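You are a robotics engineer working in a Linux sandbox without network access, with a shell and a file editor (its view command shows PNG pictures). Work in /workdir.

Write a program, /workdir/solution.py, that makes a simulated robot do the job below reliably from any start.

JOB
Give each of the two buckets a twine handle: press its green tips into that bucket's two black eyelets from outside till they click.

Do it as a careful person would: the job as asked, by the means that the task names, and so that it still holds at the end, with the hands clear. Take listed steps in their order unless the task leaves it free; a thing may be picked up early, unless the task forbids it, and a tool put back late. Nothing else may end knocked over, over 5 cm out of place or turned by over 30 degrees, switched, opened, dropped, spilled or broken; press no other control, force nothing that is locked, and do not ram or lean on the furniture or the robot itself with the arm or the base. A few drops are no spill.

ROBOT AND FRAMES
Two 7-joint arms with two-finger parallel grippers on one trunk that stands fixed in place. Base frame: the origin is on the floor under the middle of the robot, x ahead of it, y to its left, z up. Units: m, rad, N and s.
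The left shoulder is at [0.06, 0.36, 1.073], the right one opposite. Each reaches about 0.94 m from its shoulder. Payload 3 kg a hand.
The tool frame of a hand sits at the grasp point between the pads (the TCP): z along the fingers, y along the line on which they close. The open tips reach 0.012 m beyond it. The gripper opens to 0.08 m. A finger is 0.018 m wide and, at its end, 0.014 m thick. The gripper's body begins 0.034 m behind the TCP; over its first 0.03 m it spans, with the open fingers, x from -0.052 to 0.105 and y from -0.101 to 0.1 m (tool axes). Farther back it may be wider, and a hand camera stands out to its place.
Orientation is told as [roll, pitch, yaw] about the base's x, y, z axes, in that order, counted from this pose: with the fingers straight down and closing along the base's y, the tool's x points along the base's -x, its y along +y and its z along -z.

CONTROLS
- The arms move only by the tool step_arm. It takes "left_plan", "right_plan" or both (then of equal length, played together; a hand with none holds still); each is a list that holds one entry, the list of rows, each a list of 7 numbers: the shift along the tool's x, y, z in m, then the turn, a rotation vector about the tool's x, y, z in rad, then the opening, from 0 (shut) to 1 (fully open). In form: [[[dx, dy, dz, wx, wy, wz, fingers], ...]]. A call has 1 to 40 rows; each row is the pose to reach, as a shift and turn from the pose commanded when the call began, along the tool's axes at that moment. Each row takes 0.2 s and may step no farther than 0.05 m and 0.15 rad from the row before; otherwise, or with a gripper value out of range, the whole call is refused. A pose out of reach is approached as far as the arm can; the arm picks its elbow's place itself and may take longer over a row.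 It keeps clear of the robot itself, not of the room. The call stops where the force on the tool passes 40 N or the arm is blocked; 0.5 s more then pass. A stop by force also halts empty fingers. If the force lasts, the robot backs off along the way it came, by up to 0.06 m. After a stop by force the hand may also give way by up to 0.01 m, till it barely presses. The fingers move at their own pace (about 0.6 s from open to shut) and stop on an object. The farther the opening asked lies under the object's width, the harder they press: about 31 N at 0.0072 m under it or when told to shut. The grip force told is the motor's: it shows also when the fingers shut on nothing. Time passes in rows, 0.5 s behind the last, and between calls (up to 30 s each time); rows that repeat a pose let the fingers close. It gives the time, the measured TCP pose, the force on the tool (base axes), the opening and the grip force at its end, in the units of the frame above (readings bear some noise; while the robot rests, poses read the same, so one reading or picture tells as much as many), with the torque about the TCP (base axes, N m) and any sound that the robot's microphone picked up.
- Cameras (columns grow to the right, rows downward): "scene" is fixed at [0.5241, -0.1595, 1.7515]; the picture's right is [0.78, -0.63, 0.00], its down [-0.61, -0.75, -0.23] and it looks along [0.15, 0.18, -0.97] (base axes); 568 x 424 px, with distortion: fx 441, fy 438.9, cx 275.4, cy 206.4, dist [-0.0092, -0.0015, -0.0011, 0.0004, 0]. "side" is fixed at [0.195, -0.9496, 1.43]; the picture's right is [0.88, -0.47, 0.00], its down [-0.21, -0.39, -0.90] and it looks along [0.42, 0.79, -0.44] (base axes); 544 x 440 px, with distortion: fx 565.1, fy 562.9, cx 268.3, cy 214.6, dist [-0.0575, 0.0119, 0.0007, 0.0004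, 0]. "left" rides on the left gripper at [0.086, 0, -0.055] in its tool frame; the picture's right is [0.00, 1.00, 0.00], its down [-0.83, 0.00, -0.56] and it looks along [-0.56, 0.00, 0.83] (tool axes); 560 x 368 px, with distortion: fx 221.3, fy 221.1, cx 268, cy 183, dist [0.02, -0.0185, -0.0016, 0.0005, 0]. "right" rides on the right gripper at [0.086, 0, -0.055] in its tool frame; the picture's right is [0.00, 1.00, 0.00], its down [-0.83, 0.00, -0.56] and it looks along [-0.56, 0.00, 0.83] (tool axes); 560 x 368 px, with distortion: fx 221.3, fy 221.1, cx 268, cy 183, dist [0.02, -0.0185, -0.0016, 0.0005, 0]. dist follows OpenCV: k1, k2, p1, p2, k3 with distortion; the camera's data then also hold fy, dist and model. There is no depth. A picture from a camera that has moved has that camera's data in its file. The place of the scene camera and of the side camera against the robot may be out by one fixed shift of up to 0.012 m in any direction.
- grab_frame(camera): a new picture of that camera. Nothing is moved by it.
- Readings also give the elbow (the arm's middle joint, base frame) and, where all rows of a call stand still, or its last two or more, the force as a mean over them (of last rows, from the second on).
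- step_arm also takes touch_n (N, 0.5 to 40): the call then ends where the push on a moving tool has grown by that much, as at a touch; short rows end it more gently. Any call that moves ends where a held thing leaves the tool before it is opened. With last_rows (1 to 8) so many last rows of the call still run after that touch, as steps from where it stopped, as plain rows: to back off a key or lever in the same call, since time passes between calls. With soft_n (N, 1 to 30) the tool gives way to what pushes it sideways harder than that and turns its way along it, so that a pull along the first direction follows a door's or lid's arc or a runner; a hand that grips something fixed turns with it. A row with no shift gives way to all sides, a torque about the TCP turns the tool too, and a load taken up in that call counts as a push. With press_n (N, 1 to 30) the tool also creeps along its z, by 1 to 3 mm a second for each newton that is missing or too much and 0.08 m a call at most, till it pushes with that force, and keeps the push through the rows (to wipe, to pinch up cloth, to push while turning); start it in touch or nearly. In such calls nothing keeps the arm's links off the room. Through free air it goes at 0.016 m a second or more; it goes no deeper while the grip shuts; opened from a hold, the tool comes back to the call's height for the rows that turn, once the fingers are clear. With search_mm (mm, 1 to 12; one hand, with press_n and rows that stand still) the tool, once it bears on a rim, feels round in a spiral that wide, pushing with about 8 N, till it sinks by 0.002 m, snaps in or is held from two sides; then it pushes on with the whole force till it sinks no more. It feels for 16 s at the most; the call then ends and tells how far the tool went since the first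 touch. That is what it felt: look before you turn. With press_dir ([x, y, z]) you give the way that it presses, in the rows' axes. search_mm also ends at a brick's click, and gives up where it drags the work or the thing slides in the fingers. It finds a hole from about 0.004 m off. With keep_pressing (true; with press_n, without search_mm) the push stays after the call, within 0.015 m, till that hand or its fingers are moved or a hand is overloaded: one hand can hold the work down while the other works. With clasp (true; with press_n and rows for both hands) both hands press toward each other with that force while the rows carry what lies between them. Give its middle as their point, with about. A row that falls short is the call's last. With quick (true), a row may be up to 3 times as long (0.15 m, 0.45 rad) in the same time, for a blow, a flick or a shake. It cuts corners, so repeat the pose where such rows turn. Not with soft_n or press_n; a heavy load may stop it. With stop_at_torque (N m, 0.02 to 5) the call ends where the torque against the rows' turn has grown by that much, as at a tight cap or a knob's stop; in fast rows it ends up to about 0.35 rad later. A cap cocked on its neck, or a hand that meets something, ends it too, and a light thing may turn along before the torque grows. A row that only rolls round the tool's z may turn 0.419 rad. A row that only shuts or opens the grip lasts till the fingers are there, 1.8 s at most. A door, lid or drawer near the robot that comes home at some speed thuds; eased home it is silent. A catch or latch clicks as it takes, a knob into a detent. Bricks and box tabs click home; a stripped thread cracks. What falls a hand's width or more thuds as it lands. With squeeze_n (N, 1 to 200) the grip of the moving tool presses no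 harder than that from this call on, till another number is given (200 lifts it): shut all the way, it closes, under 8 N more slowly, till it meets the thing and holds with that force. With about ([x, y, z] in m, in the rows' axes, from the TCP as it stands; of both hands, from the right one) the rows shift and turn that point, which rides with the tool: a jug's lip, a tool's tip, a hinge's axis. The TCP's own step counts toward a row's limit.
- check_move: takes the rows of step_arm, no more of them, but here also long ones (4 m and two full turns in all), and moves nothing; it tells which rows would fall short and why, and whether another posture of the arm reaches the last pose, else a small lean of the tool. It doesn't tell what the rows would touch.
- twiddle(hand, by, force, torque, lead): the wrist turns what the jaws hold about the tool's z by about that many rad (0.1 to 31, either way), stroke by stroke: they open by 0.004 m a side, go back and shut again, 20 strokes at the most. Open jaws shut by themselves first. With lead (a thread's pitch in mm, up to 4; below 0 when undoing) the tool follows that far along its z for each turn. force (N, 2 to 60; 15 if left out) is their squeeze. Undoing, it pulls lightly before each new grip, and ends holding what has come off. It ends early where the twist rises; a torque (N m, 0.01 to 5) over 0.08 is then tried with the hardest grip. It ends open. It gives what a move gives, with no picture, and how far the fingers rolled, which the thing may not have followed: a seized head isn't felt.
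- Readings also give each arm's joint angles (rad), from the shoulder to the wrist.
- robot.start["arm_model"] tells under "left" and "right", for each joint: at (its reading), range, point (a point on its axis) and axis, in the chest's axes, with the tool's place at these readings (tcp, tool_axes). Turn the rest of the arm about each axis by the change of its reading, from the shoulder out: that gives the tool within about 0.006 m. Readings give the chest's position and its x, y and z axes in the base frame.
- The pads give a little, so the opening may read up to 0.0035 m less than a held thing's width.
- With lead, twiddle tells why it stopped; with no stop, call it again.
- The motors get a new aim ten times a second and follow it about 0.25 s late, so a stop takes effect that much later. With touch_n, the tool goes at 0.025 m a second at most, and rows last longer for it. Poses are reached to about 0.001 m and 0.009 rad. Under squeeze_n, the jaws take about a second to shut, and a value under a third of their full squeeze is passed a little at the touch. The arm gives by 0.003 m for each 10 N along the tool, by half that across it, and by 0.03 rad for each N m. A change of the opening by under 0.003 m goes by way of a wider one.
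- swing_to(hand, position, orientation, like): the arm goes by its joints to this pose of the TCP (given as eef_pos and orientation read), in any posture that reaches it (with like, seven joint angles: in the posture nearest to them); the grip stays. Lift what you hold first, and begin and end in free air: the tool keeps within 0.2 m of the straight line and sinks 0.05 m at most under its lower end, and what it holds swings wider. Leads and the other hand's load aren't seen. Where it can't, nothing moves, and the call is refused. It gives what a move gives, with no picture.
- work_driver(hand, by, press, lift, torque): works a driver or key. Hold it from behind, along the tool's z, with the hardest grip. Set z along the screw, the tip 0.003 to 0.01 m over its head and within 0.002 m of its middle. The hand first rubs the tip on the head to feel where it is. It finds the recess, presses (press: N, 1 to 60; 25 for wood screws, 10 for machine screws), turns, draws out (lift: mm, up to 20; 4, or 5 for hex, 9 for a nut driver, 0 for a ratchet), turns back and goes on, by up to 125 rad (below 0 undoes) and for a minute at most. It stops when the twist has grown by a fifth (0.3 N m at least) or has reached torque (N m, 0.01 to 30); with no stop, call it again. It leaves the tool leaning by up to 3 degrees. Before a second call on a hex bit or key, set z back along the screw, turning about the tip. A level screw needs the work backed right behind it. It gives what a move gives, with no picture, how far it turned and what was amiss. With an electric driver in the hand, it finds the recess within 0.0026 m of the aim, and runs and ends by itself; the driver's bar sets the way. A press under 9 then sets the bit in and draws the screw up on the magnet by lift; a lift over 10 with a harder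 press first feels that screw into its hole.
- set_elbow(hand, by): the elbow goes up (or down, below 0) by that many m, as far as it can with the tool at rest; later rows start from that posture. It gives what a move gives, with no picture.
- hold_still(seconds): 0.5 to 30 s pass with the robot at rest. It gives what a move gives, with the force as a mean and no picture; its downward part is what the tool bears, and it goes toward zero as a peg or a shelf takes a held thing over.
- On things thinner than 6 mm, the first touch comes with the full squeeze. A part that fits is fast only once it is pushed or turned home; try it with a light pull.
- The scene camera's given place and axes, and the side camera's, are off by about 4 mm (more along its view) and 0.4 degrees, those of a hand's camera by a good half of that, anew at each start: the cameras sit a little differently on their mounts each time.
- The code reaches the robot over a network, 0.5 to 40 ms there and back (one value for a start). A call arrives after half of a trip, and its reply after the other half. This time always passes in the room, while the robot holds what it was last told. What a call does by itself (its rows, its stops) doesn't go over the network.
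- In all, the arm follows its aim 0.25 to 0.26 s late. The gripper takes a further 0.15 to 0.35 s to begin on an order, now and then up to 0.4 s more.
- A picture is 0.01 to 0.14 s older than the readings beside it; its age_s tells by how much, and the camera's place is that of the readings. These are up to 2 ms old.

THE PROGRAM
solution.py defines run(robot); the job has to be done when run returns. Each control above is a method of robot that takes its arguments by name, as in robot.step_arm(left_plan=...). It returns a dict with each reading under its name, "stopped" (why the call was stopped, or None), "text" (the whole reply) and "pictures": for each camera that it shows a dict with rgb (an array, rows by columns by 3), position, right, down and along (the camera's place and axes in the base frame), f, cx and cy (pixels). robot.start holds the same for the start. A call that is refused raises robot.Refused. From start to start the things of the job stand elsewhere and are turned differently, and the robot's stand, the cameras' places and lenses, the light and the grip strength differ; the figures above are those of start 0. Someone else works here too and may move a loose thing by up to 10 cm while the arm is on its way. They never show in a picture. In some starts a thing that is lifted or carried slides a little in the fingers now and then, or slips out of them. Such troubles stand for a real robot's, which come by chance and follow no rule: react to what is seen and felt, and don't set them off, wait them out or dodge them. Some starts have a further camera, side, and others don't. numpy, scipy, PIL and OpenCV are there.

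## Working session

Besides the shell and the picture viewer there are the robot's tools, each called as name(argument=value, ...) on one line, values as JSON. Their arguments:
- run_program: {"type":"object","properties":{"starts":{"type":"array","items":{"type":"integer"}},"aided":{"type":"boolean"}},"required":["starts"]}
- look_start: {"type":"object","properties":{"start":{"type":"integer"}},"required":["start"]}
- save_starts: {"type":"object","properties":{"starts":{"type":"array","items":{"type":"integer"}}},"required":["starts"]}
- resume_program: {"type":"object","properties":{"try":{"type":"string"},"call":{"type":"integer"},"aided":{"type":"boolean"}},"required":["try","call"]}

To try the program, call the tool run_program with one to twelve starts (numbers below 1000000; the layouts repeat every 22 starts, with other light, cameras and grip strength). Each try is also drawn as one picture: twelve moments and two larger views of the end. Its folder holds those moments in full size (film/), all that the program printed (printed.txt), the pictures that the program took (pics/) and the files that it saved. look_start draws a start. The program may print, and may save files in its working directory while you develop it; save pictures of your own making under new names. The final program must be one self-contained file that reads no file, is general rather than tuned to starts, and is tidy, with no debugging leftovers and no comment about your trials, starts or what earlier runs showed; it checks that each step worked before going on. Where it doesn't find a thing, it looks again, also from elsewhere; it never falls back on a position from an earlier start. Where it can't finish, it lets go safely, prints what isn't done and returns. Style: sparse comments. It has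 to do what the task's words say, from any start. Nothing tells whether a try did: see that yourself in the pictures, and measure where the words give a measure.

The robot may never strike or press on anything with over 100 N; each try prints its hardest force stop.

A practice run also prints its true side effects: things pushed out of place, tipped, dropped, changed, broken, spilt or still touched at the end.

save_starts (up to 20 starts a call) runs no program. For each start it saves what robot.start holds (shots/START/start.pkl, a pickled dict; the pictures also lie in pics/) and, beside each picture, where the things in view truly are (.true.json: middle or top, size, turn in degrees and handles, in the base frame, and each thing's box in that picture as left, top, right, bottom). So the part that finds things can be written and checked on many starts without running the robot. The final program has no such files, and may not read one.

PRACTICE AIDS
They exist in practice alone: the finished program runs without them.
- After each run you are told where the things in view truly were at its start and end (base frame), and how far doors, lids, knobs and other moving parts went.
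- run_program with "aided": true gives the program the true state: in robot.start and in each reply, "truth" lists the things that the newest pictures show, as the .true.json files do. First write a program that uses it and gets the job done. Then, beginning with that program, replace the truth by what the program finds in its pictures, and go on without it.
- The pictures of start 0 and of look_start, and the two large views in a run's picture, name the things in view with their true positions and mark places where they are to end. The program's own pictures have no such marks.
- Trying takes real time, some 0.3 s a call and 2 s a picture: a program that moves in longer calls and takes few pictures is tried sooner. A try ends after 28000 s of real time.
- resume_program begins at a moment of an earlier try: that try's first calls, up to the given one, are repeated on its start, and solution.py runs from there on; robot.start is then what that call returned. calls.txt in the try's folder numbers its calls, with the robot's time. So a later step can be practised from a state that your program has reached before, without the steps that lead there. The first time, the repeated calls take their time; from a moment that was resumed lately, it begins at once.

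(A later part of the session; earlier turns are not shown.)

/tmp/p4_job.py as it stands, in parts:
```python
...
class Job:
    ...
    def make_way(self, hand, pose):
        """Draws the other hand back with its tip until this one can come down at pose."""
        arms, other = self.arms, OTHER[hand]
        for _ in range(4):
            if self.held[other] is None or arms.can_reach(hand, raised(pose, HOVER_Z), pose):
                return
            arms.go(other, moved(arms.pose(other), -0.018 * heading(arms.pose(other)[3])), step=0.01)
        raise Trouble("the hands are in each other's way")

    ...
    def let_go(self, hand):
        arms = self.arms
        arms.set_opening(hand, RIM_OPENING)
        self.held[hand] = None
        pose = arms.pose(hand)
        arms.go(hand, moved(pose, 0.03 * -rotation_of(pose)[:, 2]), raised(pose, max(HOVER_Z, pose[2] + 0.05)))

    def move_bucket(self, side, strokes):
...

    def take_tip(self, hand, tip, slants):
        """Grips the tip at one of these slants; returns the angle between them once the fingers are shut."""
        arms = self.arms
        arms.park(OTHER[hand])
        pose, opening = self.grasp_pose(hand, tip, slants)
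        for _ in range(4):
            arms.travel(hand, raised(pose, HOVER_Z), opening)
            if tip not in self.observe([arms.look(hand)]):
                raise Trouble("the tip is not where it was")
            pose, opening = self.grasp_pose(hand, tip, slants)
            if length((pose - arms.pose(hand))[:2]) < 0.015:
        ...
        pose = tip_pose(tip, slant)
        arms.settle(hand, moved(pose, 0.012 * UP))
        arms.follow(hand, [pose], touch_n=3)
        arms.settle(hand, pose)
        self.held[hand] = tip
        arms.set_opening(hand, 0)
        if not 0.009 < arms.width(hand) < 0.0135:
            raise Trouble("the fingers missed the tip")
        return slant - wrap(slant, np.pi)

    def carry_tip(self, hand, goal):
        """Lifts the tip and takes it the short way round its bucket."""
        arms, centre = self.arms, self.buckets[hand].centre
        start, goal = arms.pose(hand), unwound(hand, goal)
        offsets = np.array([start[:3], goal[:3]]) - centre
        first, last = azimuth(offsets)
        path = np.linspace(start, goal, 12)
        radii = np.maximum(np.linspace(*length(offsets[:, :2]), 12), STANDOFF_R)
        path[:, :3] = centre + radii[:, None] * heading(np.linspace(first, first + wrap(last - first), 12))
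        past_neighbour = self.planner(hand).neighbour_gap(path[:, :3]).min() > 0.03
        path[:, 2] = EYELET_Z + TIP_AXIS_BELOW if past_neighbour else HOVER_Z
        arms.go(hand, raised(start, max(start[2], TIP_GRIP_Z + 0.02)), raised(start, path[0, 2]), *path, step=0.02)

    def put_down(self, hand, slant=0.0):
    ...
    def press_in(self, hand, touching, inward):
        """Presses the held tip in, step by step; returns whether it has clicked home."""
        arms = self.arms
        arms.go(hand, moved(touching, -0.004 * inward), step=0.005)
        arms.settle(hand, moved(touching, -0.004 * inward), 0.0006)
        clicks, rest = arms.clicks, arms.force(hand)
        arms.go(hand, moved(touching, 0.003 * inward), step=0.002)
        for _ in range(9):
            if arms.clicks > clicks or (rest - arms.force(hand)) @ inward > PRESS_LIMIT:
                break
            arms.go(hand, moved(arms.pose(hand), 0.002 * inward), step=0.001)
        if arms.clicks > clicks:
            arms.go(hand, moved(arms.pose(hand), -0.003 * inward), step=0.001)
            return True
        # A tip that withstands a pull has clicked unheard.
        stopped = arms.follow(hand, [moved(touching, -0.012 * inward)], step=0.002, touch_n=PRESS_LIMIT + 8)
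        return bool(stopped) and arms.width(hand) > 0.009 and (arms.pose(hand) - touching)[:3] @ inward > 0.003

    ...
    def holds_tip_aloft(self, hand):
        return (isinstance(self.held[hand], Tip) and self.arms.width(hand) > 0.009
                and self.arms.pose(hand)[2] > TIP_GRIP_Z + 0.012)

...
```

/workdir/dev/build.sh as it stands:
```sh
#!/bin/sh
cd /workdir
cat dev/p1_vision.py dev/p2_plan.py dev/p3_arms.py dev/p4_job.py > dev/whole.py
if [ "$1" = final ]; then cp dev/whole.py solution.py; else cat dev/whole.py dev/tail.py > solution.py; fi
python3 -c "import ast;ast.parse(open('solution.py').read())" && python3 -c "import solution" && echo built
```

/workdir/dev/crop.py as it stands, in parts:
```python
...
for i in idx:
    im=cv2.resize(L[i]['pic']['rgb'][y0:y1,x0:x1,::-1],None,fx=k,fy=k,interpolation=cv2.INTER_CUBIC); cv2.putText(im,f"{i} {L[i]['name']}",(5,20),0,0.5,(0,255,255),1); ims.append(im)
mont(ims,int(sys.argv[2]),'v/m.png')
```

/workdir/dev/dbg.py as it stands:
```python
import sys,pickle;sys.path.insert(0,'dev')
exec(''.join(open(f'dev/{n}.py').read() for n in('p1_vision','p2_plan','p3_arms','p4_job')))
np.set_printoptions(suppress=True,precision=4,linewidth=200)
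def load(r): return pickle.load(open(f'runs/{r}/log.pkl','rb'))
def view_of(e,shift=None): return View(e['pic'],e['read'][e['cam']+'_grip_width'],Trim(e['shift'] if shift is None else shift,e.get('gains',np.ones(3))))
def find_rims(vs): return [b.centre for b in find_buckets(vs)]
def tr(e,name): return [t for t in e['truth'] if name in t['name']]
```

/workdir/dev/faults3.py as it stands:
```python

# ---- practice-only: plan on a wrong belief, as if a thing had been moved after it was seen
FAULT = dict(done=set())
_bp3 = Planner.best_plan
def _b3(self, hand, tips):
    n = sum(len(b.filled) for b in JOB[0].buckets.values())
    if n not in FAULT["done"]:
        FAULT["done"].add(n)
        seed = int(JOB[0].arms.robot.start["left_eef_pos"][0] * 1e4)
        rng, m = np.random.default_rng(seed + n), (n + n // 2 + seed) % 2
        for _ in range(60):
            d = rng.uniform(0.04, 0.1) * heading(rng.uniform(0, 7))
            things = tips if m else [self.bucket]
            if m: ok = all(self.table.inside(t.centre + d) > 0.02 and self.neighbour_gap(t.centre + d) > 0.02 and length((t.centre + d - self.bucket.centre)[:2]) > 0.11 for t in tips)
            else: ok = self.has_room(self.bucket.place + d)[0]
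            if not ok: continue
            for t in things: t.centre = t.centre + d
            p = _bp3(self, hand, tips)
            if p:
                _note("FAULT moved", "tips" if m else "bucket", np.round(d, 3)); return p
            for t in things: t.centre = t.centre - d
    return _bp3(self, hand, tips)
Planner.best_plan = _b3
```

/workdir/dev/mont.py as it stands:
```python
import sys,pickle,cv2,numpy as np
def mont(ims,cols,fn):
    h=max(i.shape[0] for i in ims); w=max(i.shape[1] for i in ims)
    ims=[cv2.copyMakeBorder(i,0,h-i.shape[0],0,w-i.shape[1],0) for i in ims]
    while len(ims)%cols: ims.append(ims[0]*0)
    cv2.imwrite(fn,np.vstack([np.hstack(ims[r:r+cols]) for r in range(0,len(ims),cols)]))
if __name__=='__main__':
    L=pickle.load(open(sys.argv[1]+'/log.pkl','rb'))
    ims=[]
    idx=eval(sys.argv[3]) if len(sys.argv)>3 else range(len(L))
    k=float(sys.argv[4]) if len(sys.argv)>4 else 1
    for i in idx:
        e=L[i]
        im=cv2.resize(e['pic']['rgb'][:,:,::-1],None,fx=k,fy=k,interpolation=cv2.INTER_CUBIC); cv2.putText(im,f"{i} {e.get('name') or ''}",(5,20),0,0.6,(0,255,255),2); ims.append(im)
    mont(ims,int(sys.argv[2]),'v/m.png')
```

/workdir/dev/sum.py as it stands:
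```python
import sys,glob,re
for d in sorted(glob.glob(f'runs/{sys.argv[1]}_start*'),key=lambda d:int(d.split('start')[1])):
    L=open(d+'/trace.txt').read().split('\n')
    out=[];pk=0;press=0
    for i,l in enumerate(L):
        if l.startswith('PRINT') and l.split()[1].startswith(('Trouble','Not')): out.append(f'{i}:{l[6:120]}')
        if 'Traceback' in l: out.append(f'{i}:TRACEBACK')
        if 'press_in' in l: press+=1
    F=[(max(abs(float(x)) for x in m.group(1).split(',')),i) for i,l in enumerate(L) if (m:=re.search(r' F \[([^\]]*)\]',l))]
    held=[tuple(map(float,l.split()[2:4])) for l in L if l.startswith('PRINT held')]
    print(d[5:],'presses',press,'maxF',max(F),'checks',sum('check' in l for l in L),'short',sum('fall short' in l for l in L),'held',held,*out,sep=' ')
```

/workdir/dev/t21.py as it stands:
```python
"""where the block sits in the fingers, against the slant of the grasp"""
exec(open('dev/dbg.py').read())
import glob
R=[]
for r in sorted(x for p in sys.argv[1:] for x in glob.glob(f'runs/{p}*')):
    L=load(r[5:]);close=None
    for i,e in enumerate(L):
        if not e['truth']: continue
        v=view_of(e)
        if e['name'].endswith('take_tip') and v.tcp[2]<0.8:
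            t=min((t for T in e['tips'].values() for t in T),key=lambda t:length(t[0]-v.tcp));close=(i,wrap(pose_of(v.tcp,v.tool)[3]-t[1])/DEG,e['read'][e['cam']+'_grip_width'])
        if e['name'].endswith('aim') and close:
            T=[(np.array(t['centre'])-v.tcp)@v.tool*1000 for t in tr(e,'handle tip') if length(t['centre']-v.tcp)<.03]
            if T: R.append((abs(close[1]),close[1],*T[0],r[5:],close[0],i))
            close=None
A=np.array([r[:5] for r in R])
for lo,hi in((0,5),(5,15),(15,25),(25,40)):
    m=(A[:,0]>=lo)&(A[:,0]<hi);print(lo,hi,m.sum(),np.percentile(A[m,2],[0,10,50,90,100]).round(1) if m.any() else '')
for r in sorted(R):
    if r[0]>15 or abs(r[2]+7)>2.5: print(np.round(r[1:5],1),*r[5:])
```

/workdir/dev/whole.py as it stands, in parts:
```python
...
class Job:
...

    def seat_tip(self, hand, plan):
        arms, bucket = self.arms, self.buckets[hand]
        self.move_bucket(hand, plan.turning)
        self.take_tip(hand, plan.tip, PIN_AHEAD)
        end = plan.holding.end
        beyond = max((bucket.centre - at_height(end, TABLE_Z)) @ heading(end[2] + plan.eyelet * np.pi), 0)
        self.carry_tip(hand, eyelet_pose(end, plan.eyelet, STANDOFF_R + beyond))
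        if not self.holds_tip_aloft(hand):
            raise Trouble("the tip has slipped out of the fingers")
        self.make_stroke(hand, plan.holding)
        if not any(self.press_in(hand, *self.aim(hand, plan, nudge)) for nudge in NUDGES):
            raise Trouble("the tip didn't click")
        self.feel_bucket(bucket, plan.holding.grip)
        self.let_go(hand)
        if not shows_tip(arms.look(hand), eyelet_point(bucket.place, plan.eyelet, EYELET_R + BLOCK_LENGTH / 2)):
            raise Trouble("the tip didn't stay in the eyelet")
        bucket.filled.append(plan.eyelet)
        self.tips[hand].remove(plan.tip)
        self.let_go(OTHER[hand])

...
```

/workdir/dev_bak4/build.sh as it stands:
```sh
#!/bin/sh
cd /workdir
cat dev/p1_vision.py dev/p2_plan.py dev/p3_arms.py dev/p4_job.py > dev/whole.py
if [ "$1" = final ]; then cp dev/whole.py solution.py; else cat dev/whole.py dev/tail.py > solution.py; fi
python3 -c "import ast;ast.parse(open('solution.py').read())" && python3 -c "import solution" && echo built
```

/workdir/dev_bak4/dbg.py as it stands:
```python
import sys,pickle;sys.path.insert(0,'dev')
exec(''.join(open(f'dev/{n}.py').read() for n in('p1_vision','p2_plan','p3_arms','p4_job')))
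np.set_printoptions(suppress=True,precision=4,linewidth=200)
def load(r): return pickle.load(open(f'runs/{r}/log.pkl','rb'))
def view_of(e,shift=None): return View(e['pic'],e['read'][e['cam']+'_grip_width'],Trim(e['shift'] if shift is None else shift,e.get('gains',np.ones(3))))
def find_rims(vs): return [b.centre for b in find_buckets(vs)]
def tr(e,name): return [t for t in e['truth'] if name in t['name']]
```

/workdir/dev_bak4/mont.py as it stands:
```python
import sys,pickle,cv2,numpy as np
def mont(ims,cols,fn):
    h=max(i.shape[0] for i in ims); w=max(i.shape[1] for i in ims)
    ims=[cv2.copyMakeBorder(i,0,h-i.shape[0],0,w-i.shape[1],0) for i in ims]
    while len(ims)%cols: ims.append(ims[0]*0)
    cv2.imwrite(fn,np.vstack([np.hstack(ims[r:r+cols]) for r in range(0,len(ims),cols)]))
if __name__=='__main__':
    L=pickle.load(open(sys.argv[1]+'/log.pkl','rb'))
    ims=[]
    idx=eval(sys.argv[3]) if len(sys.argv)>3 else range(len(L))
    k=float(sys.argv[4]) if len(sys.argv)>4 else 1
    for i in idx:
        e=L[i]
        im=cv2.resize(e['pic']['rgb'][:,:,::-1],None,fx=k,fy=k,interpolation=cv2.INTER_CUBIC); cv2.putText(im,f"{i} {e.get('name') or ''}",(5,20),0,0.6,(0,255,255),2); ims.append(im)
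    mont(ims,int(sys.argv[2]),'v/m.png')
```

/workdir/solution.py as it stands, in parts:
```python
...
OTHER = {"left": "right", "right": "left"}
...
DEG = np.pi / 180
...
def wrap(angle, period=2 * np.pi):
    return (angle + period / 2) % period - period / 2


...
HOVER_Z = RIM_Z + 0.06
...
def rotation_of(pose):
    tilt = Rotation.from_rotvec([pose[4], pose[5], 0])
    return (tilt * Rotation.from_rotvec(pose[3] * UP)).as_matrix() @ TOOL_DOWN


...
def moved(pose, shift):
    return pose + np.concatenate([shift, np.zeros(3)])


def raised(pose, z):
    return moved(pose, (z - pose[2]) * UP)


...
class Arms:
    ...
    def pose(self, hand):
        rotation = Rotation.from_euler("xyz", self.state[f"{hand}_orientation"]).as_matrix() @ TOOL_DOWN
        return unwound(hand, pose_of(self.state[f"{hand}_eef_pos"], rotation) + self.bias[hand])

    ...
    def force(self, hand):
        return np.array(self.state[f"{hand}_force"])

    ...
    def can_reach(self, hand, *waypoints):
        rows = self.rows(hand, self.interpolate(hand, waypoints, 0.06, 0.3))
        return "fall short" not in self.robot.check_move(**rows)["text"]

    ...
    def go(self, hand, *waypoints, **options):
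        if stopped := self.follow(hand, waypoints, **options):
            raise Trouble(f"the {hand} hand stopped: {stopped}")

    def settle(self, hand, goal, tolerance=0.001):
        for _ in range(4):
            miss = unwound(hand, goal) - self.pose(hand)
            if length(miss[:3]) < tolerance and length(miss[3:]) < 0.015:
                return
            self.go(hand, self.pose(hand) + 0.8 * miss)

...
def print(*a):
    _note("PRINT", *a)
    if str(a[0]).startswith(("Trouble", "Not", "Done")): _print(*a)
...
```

```bash
cd /workdir && sed -n '128,141p;245,272p' runs/026_start1022/trace.txt | cut -c1-190
```

```text
  [82] pic 19 right
    obs B[  0.7407   0.0104 -50.0548]
  [83] t140.0 right 2 rows [0.6658, -0.0339, 0.9056] [ -7   0 120] F [-0.3, 0.4, 0.3] w 0.0239   
  [84] t141.9 right 2 rows [0.6688, -0.0314, 0.8719] [ -7   0 120] F [0.4, 0.0, -0.1] w 0.0239 {'touch_n': 4}  
  [85] t143.1 right 1 rows [0.6687, -0.0315, 0.8718] [ -7   0 120] F [0.6, 0.0, 0.0] w 0.0001   
  [86] t147.2 right 18 rows [0.6103, -0.1046, 0.8715] [ -7   1 180] F [0.6, -0.3, 2.9] w 0.0001   
>>> let_go right
  [87] t148.3 right 1 rows [0.6096, -0.105, 0.8703] [ -7   0 180] F [-0.1, -0.3, 0.9] w 0.0243   
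  [88] t149.6 right 4 rows [0.609, -0.1059, 0.9419] [ -7   0 180] F [0.2, 0.1, 0.2] w 0.0243   
>> take_tip left
  [89] t155.0 right 24 rows [0.4991, -0.4199, 1.0302] [ 0  0 46] F [-0.6, 1.3, -0.4] w 0.0243   
  [90] t159.9 left 22 rows [0.6713, 0.1598, 0.9429] [   0   -8 -169] F [1.3, -0.8, -0.6] w 0.0336   
  [91] pic 20 left
    obs T(0.6659,0.1619,163,e0.98)
  [175] t260.6 left 3 rows [0.6853, 0.0354, 0.8853] [   0   -3 -143] F [5.1, 4.1, -0.3] w 0.0112   
  [176] t261.7 left 3 rows [0.6844, 0.0354, 0.8852] [   0   -3 -143] F [7.3, 5.7, 0.6] w 0.0112   
  [177] t265.0 left 14 rows [0.7028, 0.0455, 0.8835] [   0   -3 -143] F [-0.5, -0.5, 0.2] w 0.0113 {'touch_n': 18}  
PRINT Trouble: the tip didn't click.
> free_hands
>> let_go right
  [178] t266.2 right 1 rows [0.5655, -0.0929, 0.871] [ -7   0 148] F [-0.6, -0.3, 0.0] w 0.0233   
  [179] t267.1 right 3 rows [0.5634, -0.095, 0.9157] [ -7   0 148] F [0.1, -0.9, -0.3] w 0.0233   
PRINT Trouble: the right hand stopped: the pose was not reached.
>> put_down left
  [180] pic 27 left
  [181] pic 28 right
    obs B[ 0.6094 -0.0214 39.9946]
  [182] t268.3 right 1 rows [0.5636, -0.0953, 0.9157] [ -7   0 148] F [0.6, -0.4, 0.2] w 0.0233   
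PRINT Trouble: the right hand stopped: the pose was not reached.
>> put_down left
  [183] pic 29 left
  [184] pic 30 right
    obs B[ 0.6094 -0.0214 39.9946]
  [185] t269.6 right 1 rows [0.5636, -0.0953, 0.9157] [ -7   0 148] F [-0.6, 0.5, -0.2] w 0.0233   
PRINT Trouble: the right hand stopped: the pose was not reached.
>> put_down left
  [186] pic 31 left
  [187] pic 32 right
    obs B[ 0.6094 -0.0214 39.9946]
  [188] t270.8 right 1 rows [0.5636, -0.0953, 0.9157] [ -7   0 148] F [-0.5, 0.3, 1.5] w 0.0233   
PRINT Trouble: the right hand stopped: the pose was not reached.
>> let_go left
```

```bash
cd /workdir && python3 - <<'E'
p='dev/p4_job.py';s=open(p).read()
def rep(a,b):
    global s
    assert s.count(a)==1,a
    s=s.replace(a,b)
rep('''        """Draws the other hand back with its tip until this one can come down at pose."""
        arms, other = self.arms, OTHER[hand]
        for _ in range(4):
            if self.held[other] is None or arms.can_reach(hand, raised(pose, HOVER_Z), pose):
''','''        """Draws the other hand back with its tip until this one is free to move above pose."""
        arms, other = self.arms, OTHER[hand]
        for _ in range(4):
            if not self.holds_tip_aloft(other) or arms.can_reach(hand, raised(pose, HOVER_Z), pose):
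''')
rep('''        pose = arms.pose(hand)
        arms.go(hand, moved(pose, 0.03 * -rotation_of(pose)[:, 2]), raised''','''        pose = arms.pose(hand)
        self.make_way(hand, pose)
        arms.go(hand, moved(pose, 0.03 * -rotation_of(pose)[:, 2]), raised''')
rep('''    def take_tip(self, hand, tip, slants):
        """Grips the tip at one of these slants; returns the angle between them once the fingers are shut."""
''','''    def close_on_tip(self, hand, tip, slants):
        """Grips the tip at one of these slants, and returns that slant."""
''')
rep('''        return slant - wrap(slant, np.pi)

''','''        return slant

    def take_tip(self, hand, tip, slants):
        """Returns the angle between hand and held tip.

        Fingers that close at a slant straighten the tip but may push it along, so they take it afresh.
        """
        slant = self.close_on_tip(hand, tip, slants)
        for _ in range(2):
            if abs(wrap(slant, np.pi)) > 5 * DEG:
                self.let_go(hand)
                slant = self.close_on_tip(hand, tip, slants)
        return slant - wrap(slant, np.pi)

''')
rep('''        arms.go(hand, moved(touching, -0.004 * inward), step=0.005)
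        arms.settle(hand, moved(touching, -0.004 * inward), 0.0006)
        clicks, rest = arms.clicks, arms.force(hand)
''','''        clicks, rest = arms.clicks, arms.force(hand)
        arms.go(hand, moved(touching, -0.004 * inward), step=0.005, touch_n=4)
        arms.settle(hand, moved(touching, -0.004 * inward), 0.0006)
''')
open(p,'w').write(s)
E
dev/build.sh && cat dev/faults3.py >> solution.py && python3 -c "import solution"; sed -i "s/endswith('take_tip')/endswith(('take_tip','close_on_tip'))/" dev/t21.py
python3 - <<'E'
# force at the end of the approach, in earlier undisturbed runs
import glob,re,numpy as np
F=[]
for f in glob.glob('/workdir/runs/02[15]_*/trace.txt')+glob.glob('/workdir/runs/018_*/trace.txt'):
    L=open(f).read().split('\n')
    for i,l in enumerate(L):
        if 'press_in' in l:
            g=lambda l:np.array(eval(re.search(r' F (\[[^\]]*\])',l).group(1)))
            before=[x for x in L[i-6:i] if ' F [' in x][-1];F.append(np.linalg.norm(g(L[i+1])-g(before)))
print(len(F),np.percentile(F,[50,90,99,100]))
E
```

```text
built
86 [1.08627805 1.66432899 2.45244743 3.4525353 ]
```

run_program(starts=[1004,1019,1022], aided=true)

```text
start 1004: the program ran to its end; ended at 484 s after 307 calls; force stops 0; side effects: none; picture: runs/027_start1004/film.png
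truly, at the start (base frame, m): tipped twine middle [0.778, 0.352, 0.742]; handle tip middle [0.67, 0.311, 0.746], turned 8.0 degrees; handle tip middle [0.663, 0.359, 0.746], turned 8.0 degrees; tipped twine middle [0.76, -0.169, 0.742]; handle tip middle [0.652, -0.207, 0.746], turned 31.0 degrees; handle tip middle [0.677, -0.248, 0.746], turned 32.0 degrees; eyelet bucket middle [0.71, -0.035, 0.812], turned 147.0 degrees; eyelet bucket middle [0.71, 0.175, 0.812], turned 123.0 degrees; orange treat box left inner wall middle [0.688, -0.317, 0.741], turned to 0.0 degrees (shut 90.0, open 0.0); orange treat box left wall top middle [0.688, -0.344, 0.741], turned to -0.0 degrees (shut 90.0, open 0.0); orange treat box left front ear middle [0.613, -0.378, 0.741], turned to -0.0 degrees (shut 90.0, open 0.0); orange treat box left outer wall middle [0.688, -0.372, 0.741], turned to -0.0 degrees (shut 90.0, open 0.0); orange treat box left back ear middle [0.763, -0.378, 0.741], turned to 0.0 degrees (shut 90.0, open 0.0)
truly, at the end (base frame, m): tipped twine middle [0.717, 0.235, 0.803]; handle tip middle [0.801, 0.18, 0.87], turned 110.0 degrees; handle tip middle [0.619, 0.219, 0.87], turned -16.0 degrees; tipped twine middle [0.719, -0.065, 0.807]; handle tip middle [0.798, -0.011, 0.87], turned 112.0 degrees; handle tip middle [0.616, -0.055, 0.87], turned 29.0 degrees; orange treat box left front ear middle [0.613, -0.378, 0.741], turned to -0.0 degrees (shut 90.0, open 0.0); orange treat box front wall middle [0.612, -0.48, 0.741], turned to 0.0 degrees (shut 90.0, open 0.0); orange treat box left outer wall middle [0.688, -0.372, 0.741], turned to -0.0 degrees (shut 90.0, open 0.0); orange treat box middle [0.688, -0.48, 0.741], turned -90.0 degrees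; orange treat box right front ear middle [0.613, -0.582, 0.741], turned to -0.0 degrees (shut 90.0, open 0.0); orange treat box left wall top middle [0.688, -0.344, 0.741], turned to -0.0 degrees (shut 90.0, open 0.0); orange treat box left inner wall middle [0.688, -0.317, 0.741], turned to 0.0 degrees (shut 90.0, open 0.0); eyelet bucket middle [0.71, 0.2, 0.812], turned 123.0 degrees; orange treat box right outer wall middle [0.688, -0.588, 0.741], turned to -0.0 degrees (shut 90.0, open 0.0); orange treat box left back ear middle [0.763, -0.378, 0.741], turned to 0.0 degrees (shut 90.0, open 0.0)
truly, parts that move: orange treat box left inner wall turns from 90 (shut) to 0 (open) degrees: 0 at the start, 0 to 0 on the way, 0 at the end; orange treat box left wall top turns from 90 (shut) to 0 (open) degrees: -0 at the start, -0 to -0 on the way, -0 at the end; orange treat box left front ear turns from 90 (shut) to 0 (open) degrees: -0 at the start, -0 to -0 on the way, -0 at the end; orange treat box left outer wall turns from 90 (shut) to 0 (open) degrees: -0 at the start, -0 to -0 on the way, -0 at the end; orange treat box left back ear turns from 90 (shut) to 0 (open) degrees: 0 at the start, 0 to 0 on the way, 0 at the end; orange treat box left lid wing turns from 90 (shut) to 0 (open) degrees: 0 at the start, 0 to 0 on the way, 0 at the end; orange treat box front wall turns from 90 (shut) to 0 (open) degrees: 0 at the start, 0 to 0 on the way, 0 at the end; orange treat box right front ear turns from 90 (shut) to 0 (open) degrees: -0 at the start, -0 to -0 on the way, -0 at the end
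Trouble: the tip can't be taken as it lies now.

start 1019: the program ran to its end; ended at 485 s after 317 calls; force stops 0; side effects: none; picture: runs/027_start1019/film.png
truly, at the start (base frame, m): tipped twine middle [0.804, 0.298, 0.742]; handle tip middle [0.692, 0.274, 0.746], turned 0.0 degrees; handle tip middle [0.692, 0.322, 0.746], turned 0.0 degrees; tipped twine middle [0.674, -0.18, 0.742]; handle tip middle [0.58, -0.105, 0.746], turned 4.0 degrees; handle tip middle [0.583, -0.153, 0.746], turned 4.0 degrees; eyelet bucket middle [0.724, -0.085, 0.812], turned 147.0 degrees; eyelet bucket middle [0.71, 0.125, 0.812], turned 123.0 degrees; orange treat box left inner wall middle [0.688, -0.367, 0.741], turned to 0.0 degrees (shut 90.0, open 0.0); orange treat box left front ear middle [0.613, -0.428, 0.741], turned to -0.0 degrees (shut 90.0, open 0.0); orange treat box left wall top middle [0.688, -0.394, 0.741], turned to -0.0 degrees (shut 90.0, open 0.0)
truly, at the end (base frame, m): tipped twine middle [0.717, 0.184, 0.803]; handle tip middle [0.619, 0.169, 0.87], turned -54.0 degrees; handle tip middle [0.8, 0.128, 0.87], turned -121.0 degrees; tipped twine middle [0.731, -0.12, 0.804]; handle tip middle [0.633, -0.107, 0.87], turned 45.0 degrees; handle tip middle [0.814, -0.064, 0.87], turned 163.0 degrees; orange treat box left front ear middle [0.613, -0.428, 0.741], turned to -0.0 degrees (shut 90.0, open 0.0); orange treat box front wall middle [0.612, -0.53, 0.741], turned to 0.0 degrees (shut 90.0, open 0.0); orange treat box left outer wall middle [0.688, -0.422, 0.741], turned to -0.0 degrees (shut 90.0, open 0.0); orange treat box left wall top middle [0.688, -0.394, 0.741], turned to -0.0 degrees (shut 90.0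, open 0.0); orange treat box left inner wall middle [0.688, -0.367, 0.741], turned to 0.0 degrees (shut 90.0, open 0.0); orange treat box middle [0.688, -0.53, 0.741], turned -90.0 degrees; orange treat box right front ear middle [0.613, -0.632, 0.741], turned to -0.0 degrees (shut 90.0, open 0.0); orange treat box left back ear middle [0.763, -0.428, 0.741], turned to 0.0 degrees (shut 90.0, open 0.0); orange treat box back wall middle [0.764, -0.53, 0.741], turned to -0.0 degrees (shut 90.0, open 0.0); orange treat box right outer wall middle [0.688, -0.638, 0.741], turned to -0.0 degrees (shut 90.0, open 0.0)
truly, parts that move: orange treat box left inner wall turns from 90 (shut) to 0 (open) degrees: 0 at the start, 0 to 0 on the way, 0 at the end; orange treat box left front ear turns from 90 (shut) to 0 (open) degrees: -0 at the start, -0 to -0 on the way, -0 at the end; orange treat box left wall top turns from 90 (shut) to 0 (open) degrees: -0 at the start, -0 to -0 on the way, -0 at the end; orange treat box left outer wall turns from 90 (shut) to 0 (open) degrees: -0 at the start, -0 to -0 on the way, -0 at the end; orange treat box left back ear turns from 90 (shut) to 0 (open) degrees: 0 at the start, 0 to 0 on the way, 0 at the end; orange treat box left lid wing turns from 90 (shut) to 0 (open) degrees: 0 at the start, 0 to 0 on the way, 0 at the end; orange treat box front wall turns from 90 (shut) to 0 (open) degrees: 0 at the start, 0 to 0 on the way, 0 at the end; orange treat box right front ear turns from 90 (shut) to 0 (open) degrees: -0 at the start, -0 to -0 on the way, -0 at the end
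Trouble: the tip can't be taken as it lies now.

start 1022: the program ran to its end; ended at 429 s after 270 calls; force stops 0; side effects: none; picture: runs/027_start1022/film.png
truly, at the start (base frame, m): tipped twine middle [0.778, 0.154, 0.742]; handle tip middle [0.664, 0.162, 0.746], turned -16.0 degrees; handle tip middle [0.677, 0.208, 0.746], turned -16.0 degrees; tipped twine middle [0.838, -0.399, 0.742]; handle tip middle [0.737, -0.345, 0.746], turned -16.0 degrees; handle tip middle [0.724, -0.391, 0.746], turned -16.0 degrees; eyelet bucket middle [0.71, -0.185, 0.812], turned 147.0 degrees; eyelet bucket middle [0.71, 0.025, 0.812], turned 123.0 degrees; orange treat box left inner wall middle [0.688, -0.467, 0.741], turned to 0.0 degrees (shut 90.0, open 0.0); orange treat box left front ear middle [0.613, -0.528, 0.741], turned to -0.0 degrees (shut 90.0, open 0.0); orange treat box left wall top middle [0.688, -0.494, 0.741], turned to -0.0 degrees (shut 90.0, open 0.0)
truly, at the end (base frame, m): tipped twine middle [0.725, 0.078, 0.827]; handle tip middle [0.801, 0.029, 0.87], turned -140.0 degrees; handle tip middle [0.618, 0.068, 0.87], turned -25.0 degrees; tipped twine middle [0.717, -0.221, 0.803]; handle tip middle [0.801, -0.167, 0.87], turned -171.0 degrees; handle tip middle [0.619, -0.204, 0.87], turned 22.0 degrees; orange treat box left front ear middle [0.613, -0.528, 0.741], turned to -0.0 degrees (shut 90.0, open 0.0); orange treat box left inner wall middle [0.688, -0.467, 0.741], turned to 0.0 degrees (shut 90.0, open 0.0); orange treat box left wall top middle [0.688, -0.494, 0.741], turned to -0.0 degrees (shut 90.0, open 0.0); orange treat box left outer wall middle [0.688, -0.522, 0.741], turned to -0.0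 degrees (shut 90.0, open 0.0); orange treat box front wall middle [0.612, -0.63, 0.741], turned to 0.0 degrees (shut 90.0, open 0.0); eyelet bucket middle [0.71, -0.186, 0.812], turned 147.0 degrees; orange treat box middle [0.688, -0.63, 0.741], turned -90.0 degrees; orange treat box left back ear middle [0.763, -0.528, 0.741], turned to 0.0 degrees (shut 90.0, open 0.0); orange treat box right front ear middle [0.613, -0.732, 0.741], turned to -0.0 degrees (shut 90.0, open 0.0); orange treat box back wall middle [0.764, -0.63, 0.741], turned to -0.0 degrees (shut 90.0, open 0.0)
truly, parts that move: orange treat box left inner wall turns from 90 (shut) to 0 (open) degrees: 0 at the start, 0 to 0 on the way, 0 at the end; orange treat box left front ear turns from 90 (shut) to 0 (open) degrees: -0 at the start, -0 to -0 on the way, -0 at the end; orange treat box left wall top turns from 90 (shut) to 0 (open) degrees: -0 at the start, -0 to -0 on the way, -0 at the end; orange treat box left outer wall turns from 90 (shut) to 0 (open) degrees: -0 at the start, -0 to -0 on the way, -0 at the end; orange treat box left back ear turns from 90 (shut) to 0 (open) degrees: 0 at the start, 0 to 0 on the way, 0 at the end; orange treat box left lid wing turns from 90 (shut) to 0 (open) degrees: 0 at the start, 0 to 0 on the way, 0 at the end; orange treat box front wall turns from 90 (shut) to 0 (open) degrees: 0 at the start, 0 to 0 on the way, 0 at the end; orange treat box right front ear turns from 90 (shut) to 0 (open) degrees: -0 at the start, -0 to -0 on the way, -0 at the end
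Trouble: the tip can't be taken as it lies now.
```

```bash
cd /workdir && python3 dev/sum.py 027 | cut -c1-200; python3 dev/t21.py 027; grep -c close_on_tip runs/027*/trace.txt; python3 - <<'E'
exec(open('dev/dbg.py').read())
from mont import mont
L=load('027_start1022');idx=[i for i,e in enumerate(L) if e['name'].split()[1].split('/')[-1] in('seat_tip','survey')]
print([(i,L[i]['cam'],L[i]['name']) for i in idx][:14])
ims=[]
for i in (idx[4],idx[-2],idx[-1]) + tuple(i for i in idx if L[i]['name'].endswith('seat_tip'))[:2]:
    im=L[i]['pic']['rgb'][:,:,::-1].copy();cv2.putText(im,f"{i} {L[i]['name']}",(5,20),0,.6,(0,255,255),2);ims.append(im)
f=cv2.imread(sorted(__import__('glob').glob('runs/027_start1022/film/*'))[-1]);ims.append(cv2.resize(f[150:334,200:480],(560,368),interpolation=cv2.INTER_CUBIC))
mont(ims,2,'v/m.png')
E
```

```text
027_start1004 presses 4 maxF (6.9, 323) checks 6 short 0 held [(11.4, 8.0), (12.1, 8.0), (12.6, 8.0), (11.8, 8.0)] 343:Trouble: the tip can't be taken as it lies now.
027_start1019 presses 5 maxF (9.7, 169) checks 6 short 0 held [(11.1, 8.0), (13.8, 8.0), (15.6, 8.0), (10.9, 8.0), (12.0, 8.0)] 256:Trouble: the tip can't be taken as it lies now.
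027_start1022 presses 4 maxF (7.2, 362) checks 7 short 1 held [(12.9, 8.0), (14.0, 8.0), (11.9, 8.0), (11.8, 8.0)] 38:Trouble: the tip can't be taken as it lies now.
0 5 12 [-7.2 -7.1 -6.7 -5.3 -5.1]
5 15 0 
15 25 0 
25 40 0 
runs/027_start1004/trace.txt:7
runs/027_start1019/trace.txt:6
runs/027_start1022/trace.txt:5
[(4, 'left', '7 survey'), (5, 'right', '8 survey'), (8, 'left', '27 survey'), (9, 'right', '28 survey'), (15, 'left', '69 seat_tip'), (16, 'left', '74 survey'), (17, 'right', '75 survey'), (24, 'left', '124 seat_tip'), (25, 'left', '130 put_back/survey'), (26, 'right', '131 put_back/survey'), (28, 'left', '144 check_seated/survey'), (29, 'right', '145 check_seated/survey'), (30, 'left', '146 survey'), (31, 'right', '147 survey')]
```

View /workdir/v/m.png

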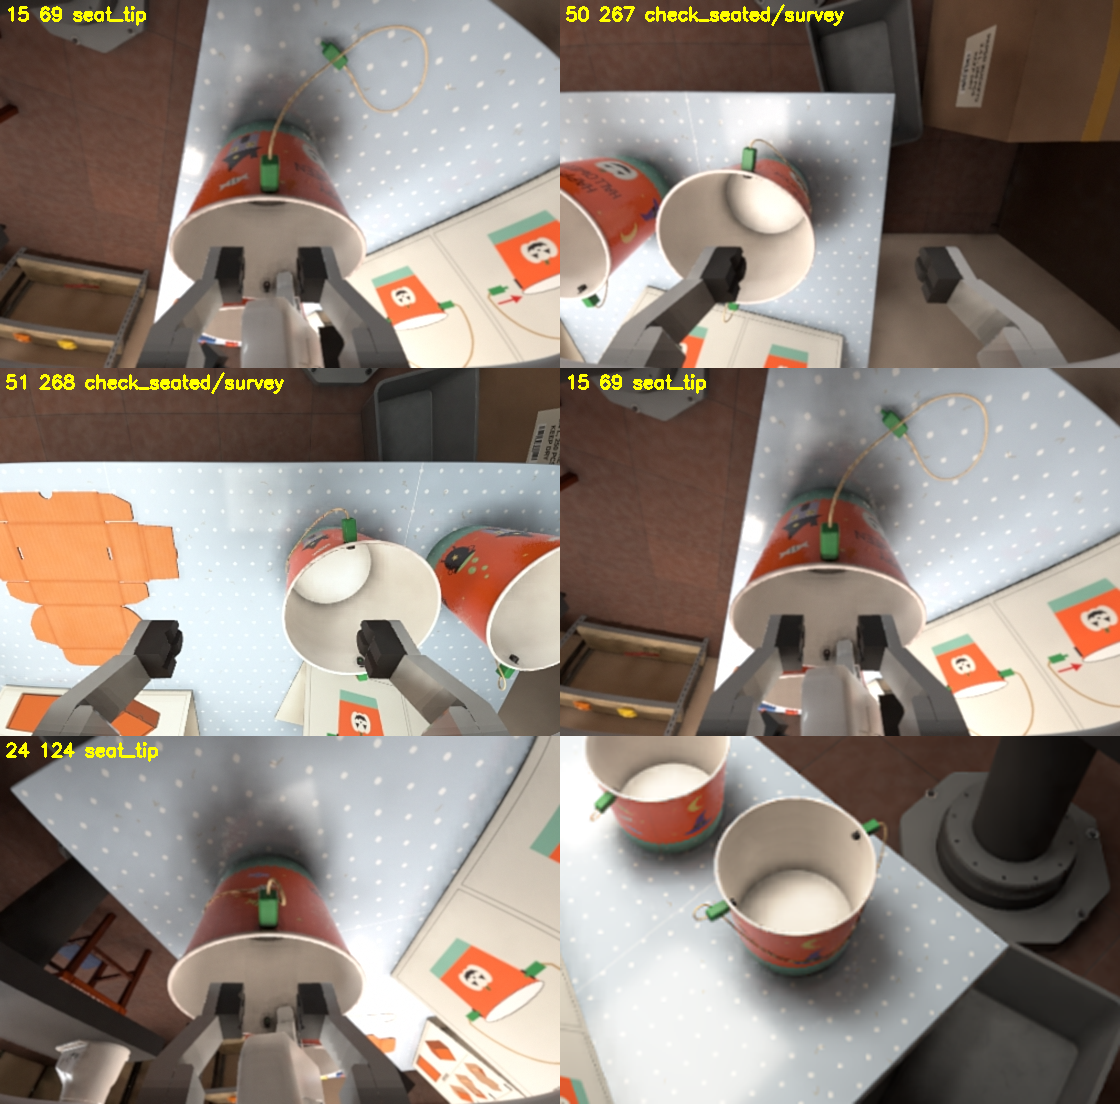

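```bash
cd /workdir && cp dev/*.py dev/*.sh dev_bak4/ && dev/build.sh && cat dev/faults.py >> solution.py && python3 -c "import solution"
```

```text
built
```

run_program(starts=[16,1033,1040], aided=true)

```text
start 16: the program ran to its end; ended at 1507 s after 704 calls; force stops 0; side effects: handle tipa on the floor; picture: runs/028_start16/film.png
truly, at the start (base frame, m): tipped twine middle [0.819, 0.291, 0.713]; handle tip middle [0.763, 0.21, 0.746], turned -105.0 degrees; handle tip middle [0.745, 0.255, 0.746], turned 21.0 degrees; tipped twine middle [0.71, -0.277, 0.742]; handle tip middle [0.596, -0.268, 0.746], turned 7.0 degrees; handle tip middle [0.602, -0.315, 0.746], turned 7.0 degrees; eyelet bucket middle [0.71, 0.075, 0.812], turned 123.0 degrees; eyelet bucket middle [0.729, -0.137, 0.812], turned 153.0 degrees
truly, at the end (base frame, m): tipped twine middle [0.721, 0.462, 0.107]; handle tip middle [0.772, 0.47, 0.006], turned 31.0 degrees; handle tip middle [0.688, 0.429, 0.017], turned 105.0 degrees; tipped twine middle [0.74, -0.19, 0.804]; handle tip middle [0.64, -0.185, 0.87], turned 25.0 degrees; handle tip middle [0.817, -0.129, 0.87], turned 114.0 degrees; orange treat box left front ear middle [0.613, -0.478, 0.741], turned to -0.0 degrees (shut 90.0, open 0.0); orange treat box left inner wall middle [0.688, -0.417, 0.741], turned to 0.0 degrees (shut 90.0, open 0.0); orange treat box left wall top middle [0.688, -0.444, 0.741], turned to -0.0 degrees (shut 90.0, open 0.0); orange treat box left outer wall middle [0.688, -0.472, 0.741], turned to -0.0 degrees (shut 90.0, open 0.0); orange treat box front wall middle [0.612, -0.58, 0.741], turned to 0.0 degrees (shut 90.0, open 0.0); orange treat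 box middle [0.688, -0.58, 0.741], turned -90.0 degrees; orange treat box left back ear middle [0.763, -0.478, 0.741], turned to 0.0 degrees (shut 90.0, open 0.0); orange treat box right front ear middle [0.613, -0.682, 0.741], turned to -0.0 degrees (shut 90.0, open 0.0); eyelet bucket middle [0.728, -0.157, 0.812], turned 153.0 degrees; orange treat box back wall middle [0.764, -0.58, 0.741], turned to -0.0 degrees (shut 90.0, open 0.0)
truly, parts that move: orange treat box left inner wall turns from 90 (shut) to 0 (open) degrees: 0 at the start, 0 to 0 on the way, 0 at the end; orange treat box left wall top turns from 90 (shut) to 0 (open) degrees: -0 at the start, -0 to -0 on the way, -0 at the end; orange treat box left front ear turns from 90 (shut) to 0 (open) degrees: -0 at the start, -0 to -0 on the way, -0 at the end; orange treat box left outer wall turns from 90 (shut) to 0 (open) degrees: -0 at the start, -0 to -0 on the way, -0 at the end; orange treat box left back ear turns from 90 (shut) to 0 (open) degrees: 0 at the start, 0 to 0 on the way, 0 at the end; orange treat box left lid wing turns from 90 (shut) to 0 (open) degrees: 0 at the start, 0 to 0 on the way, 0 at the end; orange treat box front wall turns from 90 (shut) to 0 (open) degrees: 0 at the start, 0 to 0 on the way, 0 at the end; orange treat box right front ear turns from 90 (shut) to 0 (open) degrees: -0 at the start, -0 to -0 on the way, -0 at the end
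Trouble: the held tip or the eyelet is not where it should be.
Trouble: no loose tip of the left twine is to be seen.
Trouble: no loose tip of the left twine is to be seen.
Trouble: no loose tip of the left twine is to be seen.
Trouble: no loose tip of the left twine is to be seen.
Trouble: no loose tip of the left twine is to be seen.
Trouble: no loose tip of the left twine is to be seen.
Trouble: no loose tip of the left twine is to be seen.
Trouble: the tip didn't click.
Trouble: no loose tip of the left twine is to be seen.
Trouble: no loose tip of the left twine is to be seen.
Trouble: no loose tip of the left twine is to be seen.
Trouble: no loose tip of the left twine is to be seen.
Trouble: no loose tip of the left twine is to be seen.
Trouble: no loose tip of the left twine is to be seen.
Trouble: no loose tip of the left twine is to be seen.
Trouble: no loose tip of the left twine is to be seen.
Not done: 2 of the left bucket's eyelets got no tip.

start 1033: the program ran to its end; ended at 660 s after 427 calls; force stops 0; side effects: none; picture: runs/028_start1033/film.png
truly, at the start (base frame, m): tipped twine middle [0.811, 0.141, 0.742]; handle tip middle [0.701, 0.171, 0.746], turned -27.0 degrees; handle tip middle [0.723, 0.214, 0.746], turned -28.0 degrees; tipped twine middle [0.832, -0.425, 0.742]; handle tip middle [0.746, -0.35, 0.746], turned -29.0 degrees; handle tip middle [0.723, -0.392, 0.746], turned -29.0 degrees; eyelet bucket middle [0.713, -0.187, 0.812], turned 151.0 degrees; eyelet bucket middle [0.71, 0.025, 0.812], turned 123.0 degrees; orange treat box left inner wall middle [0.688, -0.467, 0.741], turned to 0.0 degrees (shut 90.0, open 0.0)
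truly, at the end (base frame, m): tipped twine middle [0.717, 0.083, 0.804]; handle tip middle [0.801, 0.029, 0.87], turned 174.0 degrees; handle tip middle [0.617, 0.069, 0.87], turned -102.0 degrees; tipped twine middle [0.721, -0.22, 0.804]; handle tip middle [0.623, -0.212, 0.87], turned -118.0 degrees; handle tip middle [0.804, -0.163, 0.87], turned -90.0 degrees; orange treat box left front ear middle [0.614, -0.529, 0.742], turned to -0.0 degrees (shut 90.0, open 0.0); orange treat box left inner wall middle [0.688, -0.468, 0.742], turned to -0.0 degrees (shut 90.0, open 0.0); orange treat box left wall top middle [0.688, -0.495, 0.742], turned to -0.1 degrees (shut 90.0, open 0.0); orange treat box left outer wall middle [0.688, -0.523, 0.742], turned to 0.0 degrees (shut 90.0, open 0.0); orange treat box front wall middle [0.613, -0.631, 0.742], turned to -0.0 degrees (shut 90.0, open 0.0); eyelet bucket middle [0.714, -0.187, 0.812], turned 150.0 degrees; orange treat box middle [0.689, -0.631, 0.742], turned -90.0 degrees; orange treat box left back ear middle [0.763, -0.529, 0.742], turned to 0.0 degrees (shut 90.0, open 0.0); orange treat box right front ear middle [0.614, -0.733, 0.742], turned to 0.0 degrees (shut 90.0, open 0.0); orange treat box back wall middle [0.765, -0.631, 0.742], turned to 0.1 degrees (shut 90.0, open 0.0)
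truly, parts that move: orange treat box left inner wall turns from 90 (shut) to 0 (open) degrees: 0 at the start, 0 to 0 on the way, -0 at the end; orange treat box left wall top turns from 90 (shut) to 0 (open) degrees: -0 at the start, -0.1 to -0 on the way, -0.1 at the end; orange treat box left front ear turns from 90 (shut) to 0 (open) degrees: -0 at the start, -0 to -0 on the way, -0 at the end; orange treat box left outer wall turns from 90 (shut) to 0 (open) degrees: -0 at the start, -0 to -0 on the way, 0 at the end; orange treat box left back ear turns from 90 (shut) to 0 (open) degrees: 0 at the start, 0 to 0 on the way, 0 at the end; orange treat box left lid wing turns from 90 (shut) to 0 (open) degrees: 0 at the start, 0 to 0 on the way, -0 at the end; orange treat box front wall turns from 90 (shut) to 0 (open) degrees: 0 at the start, 0 to 0 on the way, -0 at the end; orange treat box right front ear turns from 90 (shut) to 0 (open) degrees: -0 at the start, -0 to -0 on the way, 0 at the end
Trouble: the held tip or the eyelet is not where it should be.
Trouble: the tip didn't click.
Trouble: injected drop.
Trouble: injected drop.

start 1040: the program ran to its end; ended at 680 s after 437 calls; force stops 0; side effects: none; picture: runs/028_start1040/film.png
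truly, at the start (base frame, m): tipped twine middle [0.81, 0.304, 0.742]; handle tip middle [0.698, 0.28, 0.746], turned 0.0 degrees; handle tip middle [0.698, 0.328, 0.746], turned 0.0 degrees; tipped twine middle [0.841, -0.258, 0.742]; handle tip middle [0.732, -0.222, 0.746], turned -6.0 degrees; handle tip middle [0.727, -0.269, 0.746], turned -6.0 degrees; eyelet bucket middle [0.71, -0.085, 0.812], turned 147.0 degrees; eyelet bucket middle [0.71, 0.125, 0.812], turned 123.0 degrees
truly, at the end (base frame, m): tipped twine middle [0.717, 0.181, 0.804]; handle tip middle [0.801, 0.13, 0.87], turned -101.0 degrees; handle tip middle [0.619, 0.167, 0.87], turned -131.0 degrees; tipped twine middle [0.719, -0.118, 0.804]; handle tip middle [0.8, -0.06, 0.87], turned 143.0 degrees; handle tip middle [0.619, -0.106, 0.87], turned -76.0 degrees; orange treat box left front ear middle [0.613, -0.428, 0.741], turned to -0.0 degrees (shut 90.0, open 0.0); orange treat box front wall middle [0.612, -0.53, 0.741], turned to 0.0 degrees (shut 90.0, open 0.0); orange treat box left outer wall middle [0.688, -0.422, 0.741], turned to -0.0 degrees (shut 90.0, open 0.0); orange treat box left wall top middle [0.688, -0.394, 0.741], turned to -0.0 degrees (shut 90.0, open 0.0); orange treat box left inner wall middle [0.688, -0.367, 0.741], turned to 0.0 degrees (shut 90.0, open 0.0); orange treat box middle [0.688, -0.53, 0.741], turned -90.0 degrees; orange treat box right front ear middle [0.613, -0.632, 0.741], turned to -0.0 degrees (shut 90.0, open 0.0); orange treat box left back ear middle [0.763, -0.428, 0.741], turned to 0.0 degrees (shut 90.0, open 0.0); orange treat box back wall middle [0.764, -0.53, 0.741], turned to -0.0 degrees (shut 90.0, open 0.0); eyelet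 bucket middle [0.71, 0.148, 0.812], turned 124.0 degrees
truly, parts that move: orange treat box left inner wall turns from 90 (shut) to 0 (open) degrees: 0 at the start, 0 to 0 on the way, 0 at the end; orange treat box left wall top turns from 90 (shut) to 0 (open) degrees: -0 at the start, -0 to -0 on the way, -0 at the end; orange treat box left front ear turns from 90 (shut) to 0 (open) degrees: -0 at the start, -0 to -0 on the way, -0 at the end; orange treat box left outer wall turns from 90 (shut) to 0 (open) degrees: -0 at the start, -0 to -0 on the way, -0 at the end; orange treat box left back ear turns from 90 (shut) to 0 (open) degrees: 0 at the start, 0 to 0 on the way, 0 at the end; orange treat box left lid wing turns from 90 (shut) to 0 (open) degrees: 0 at the start, 0 to 0 on the way, 0 at the end; orange treat box front wall turns from 90 (shut) to 0 (open) degrees: 0 at the start, 0 to 0 on the way, 0 at the end; orange treat box right front ear turns from 90 (shut) to 0 (open) degrees: -0 at the start, -0 to -0 on the way, -0 at the end
Trouble: injected drop.
Trouble: injected drop.
Trouble: the held tip or the eyelet is not where it should be.
Trouble: the tip didn't click.
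```

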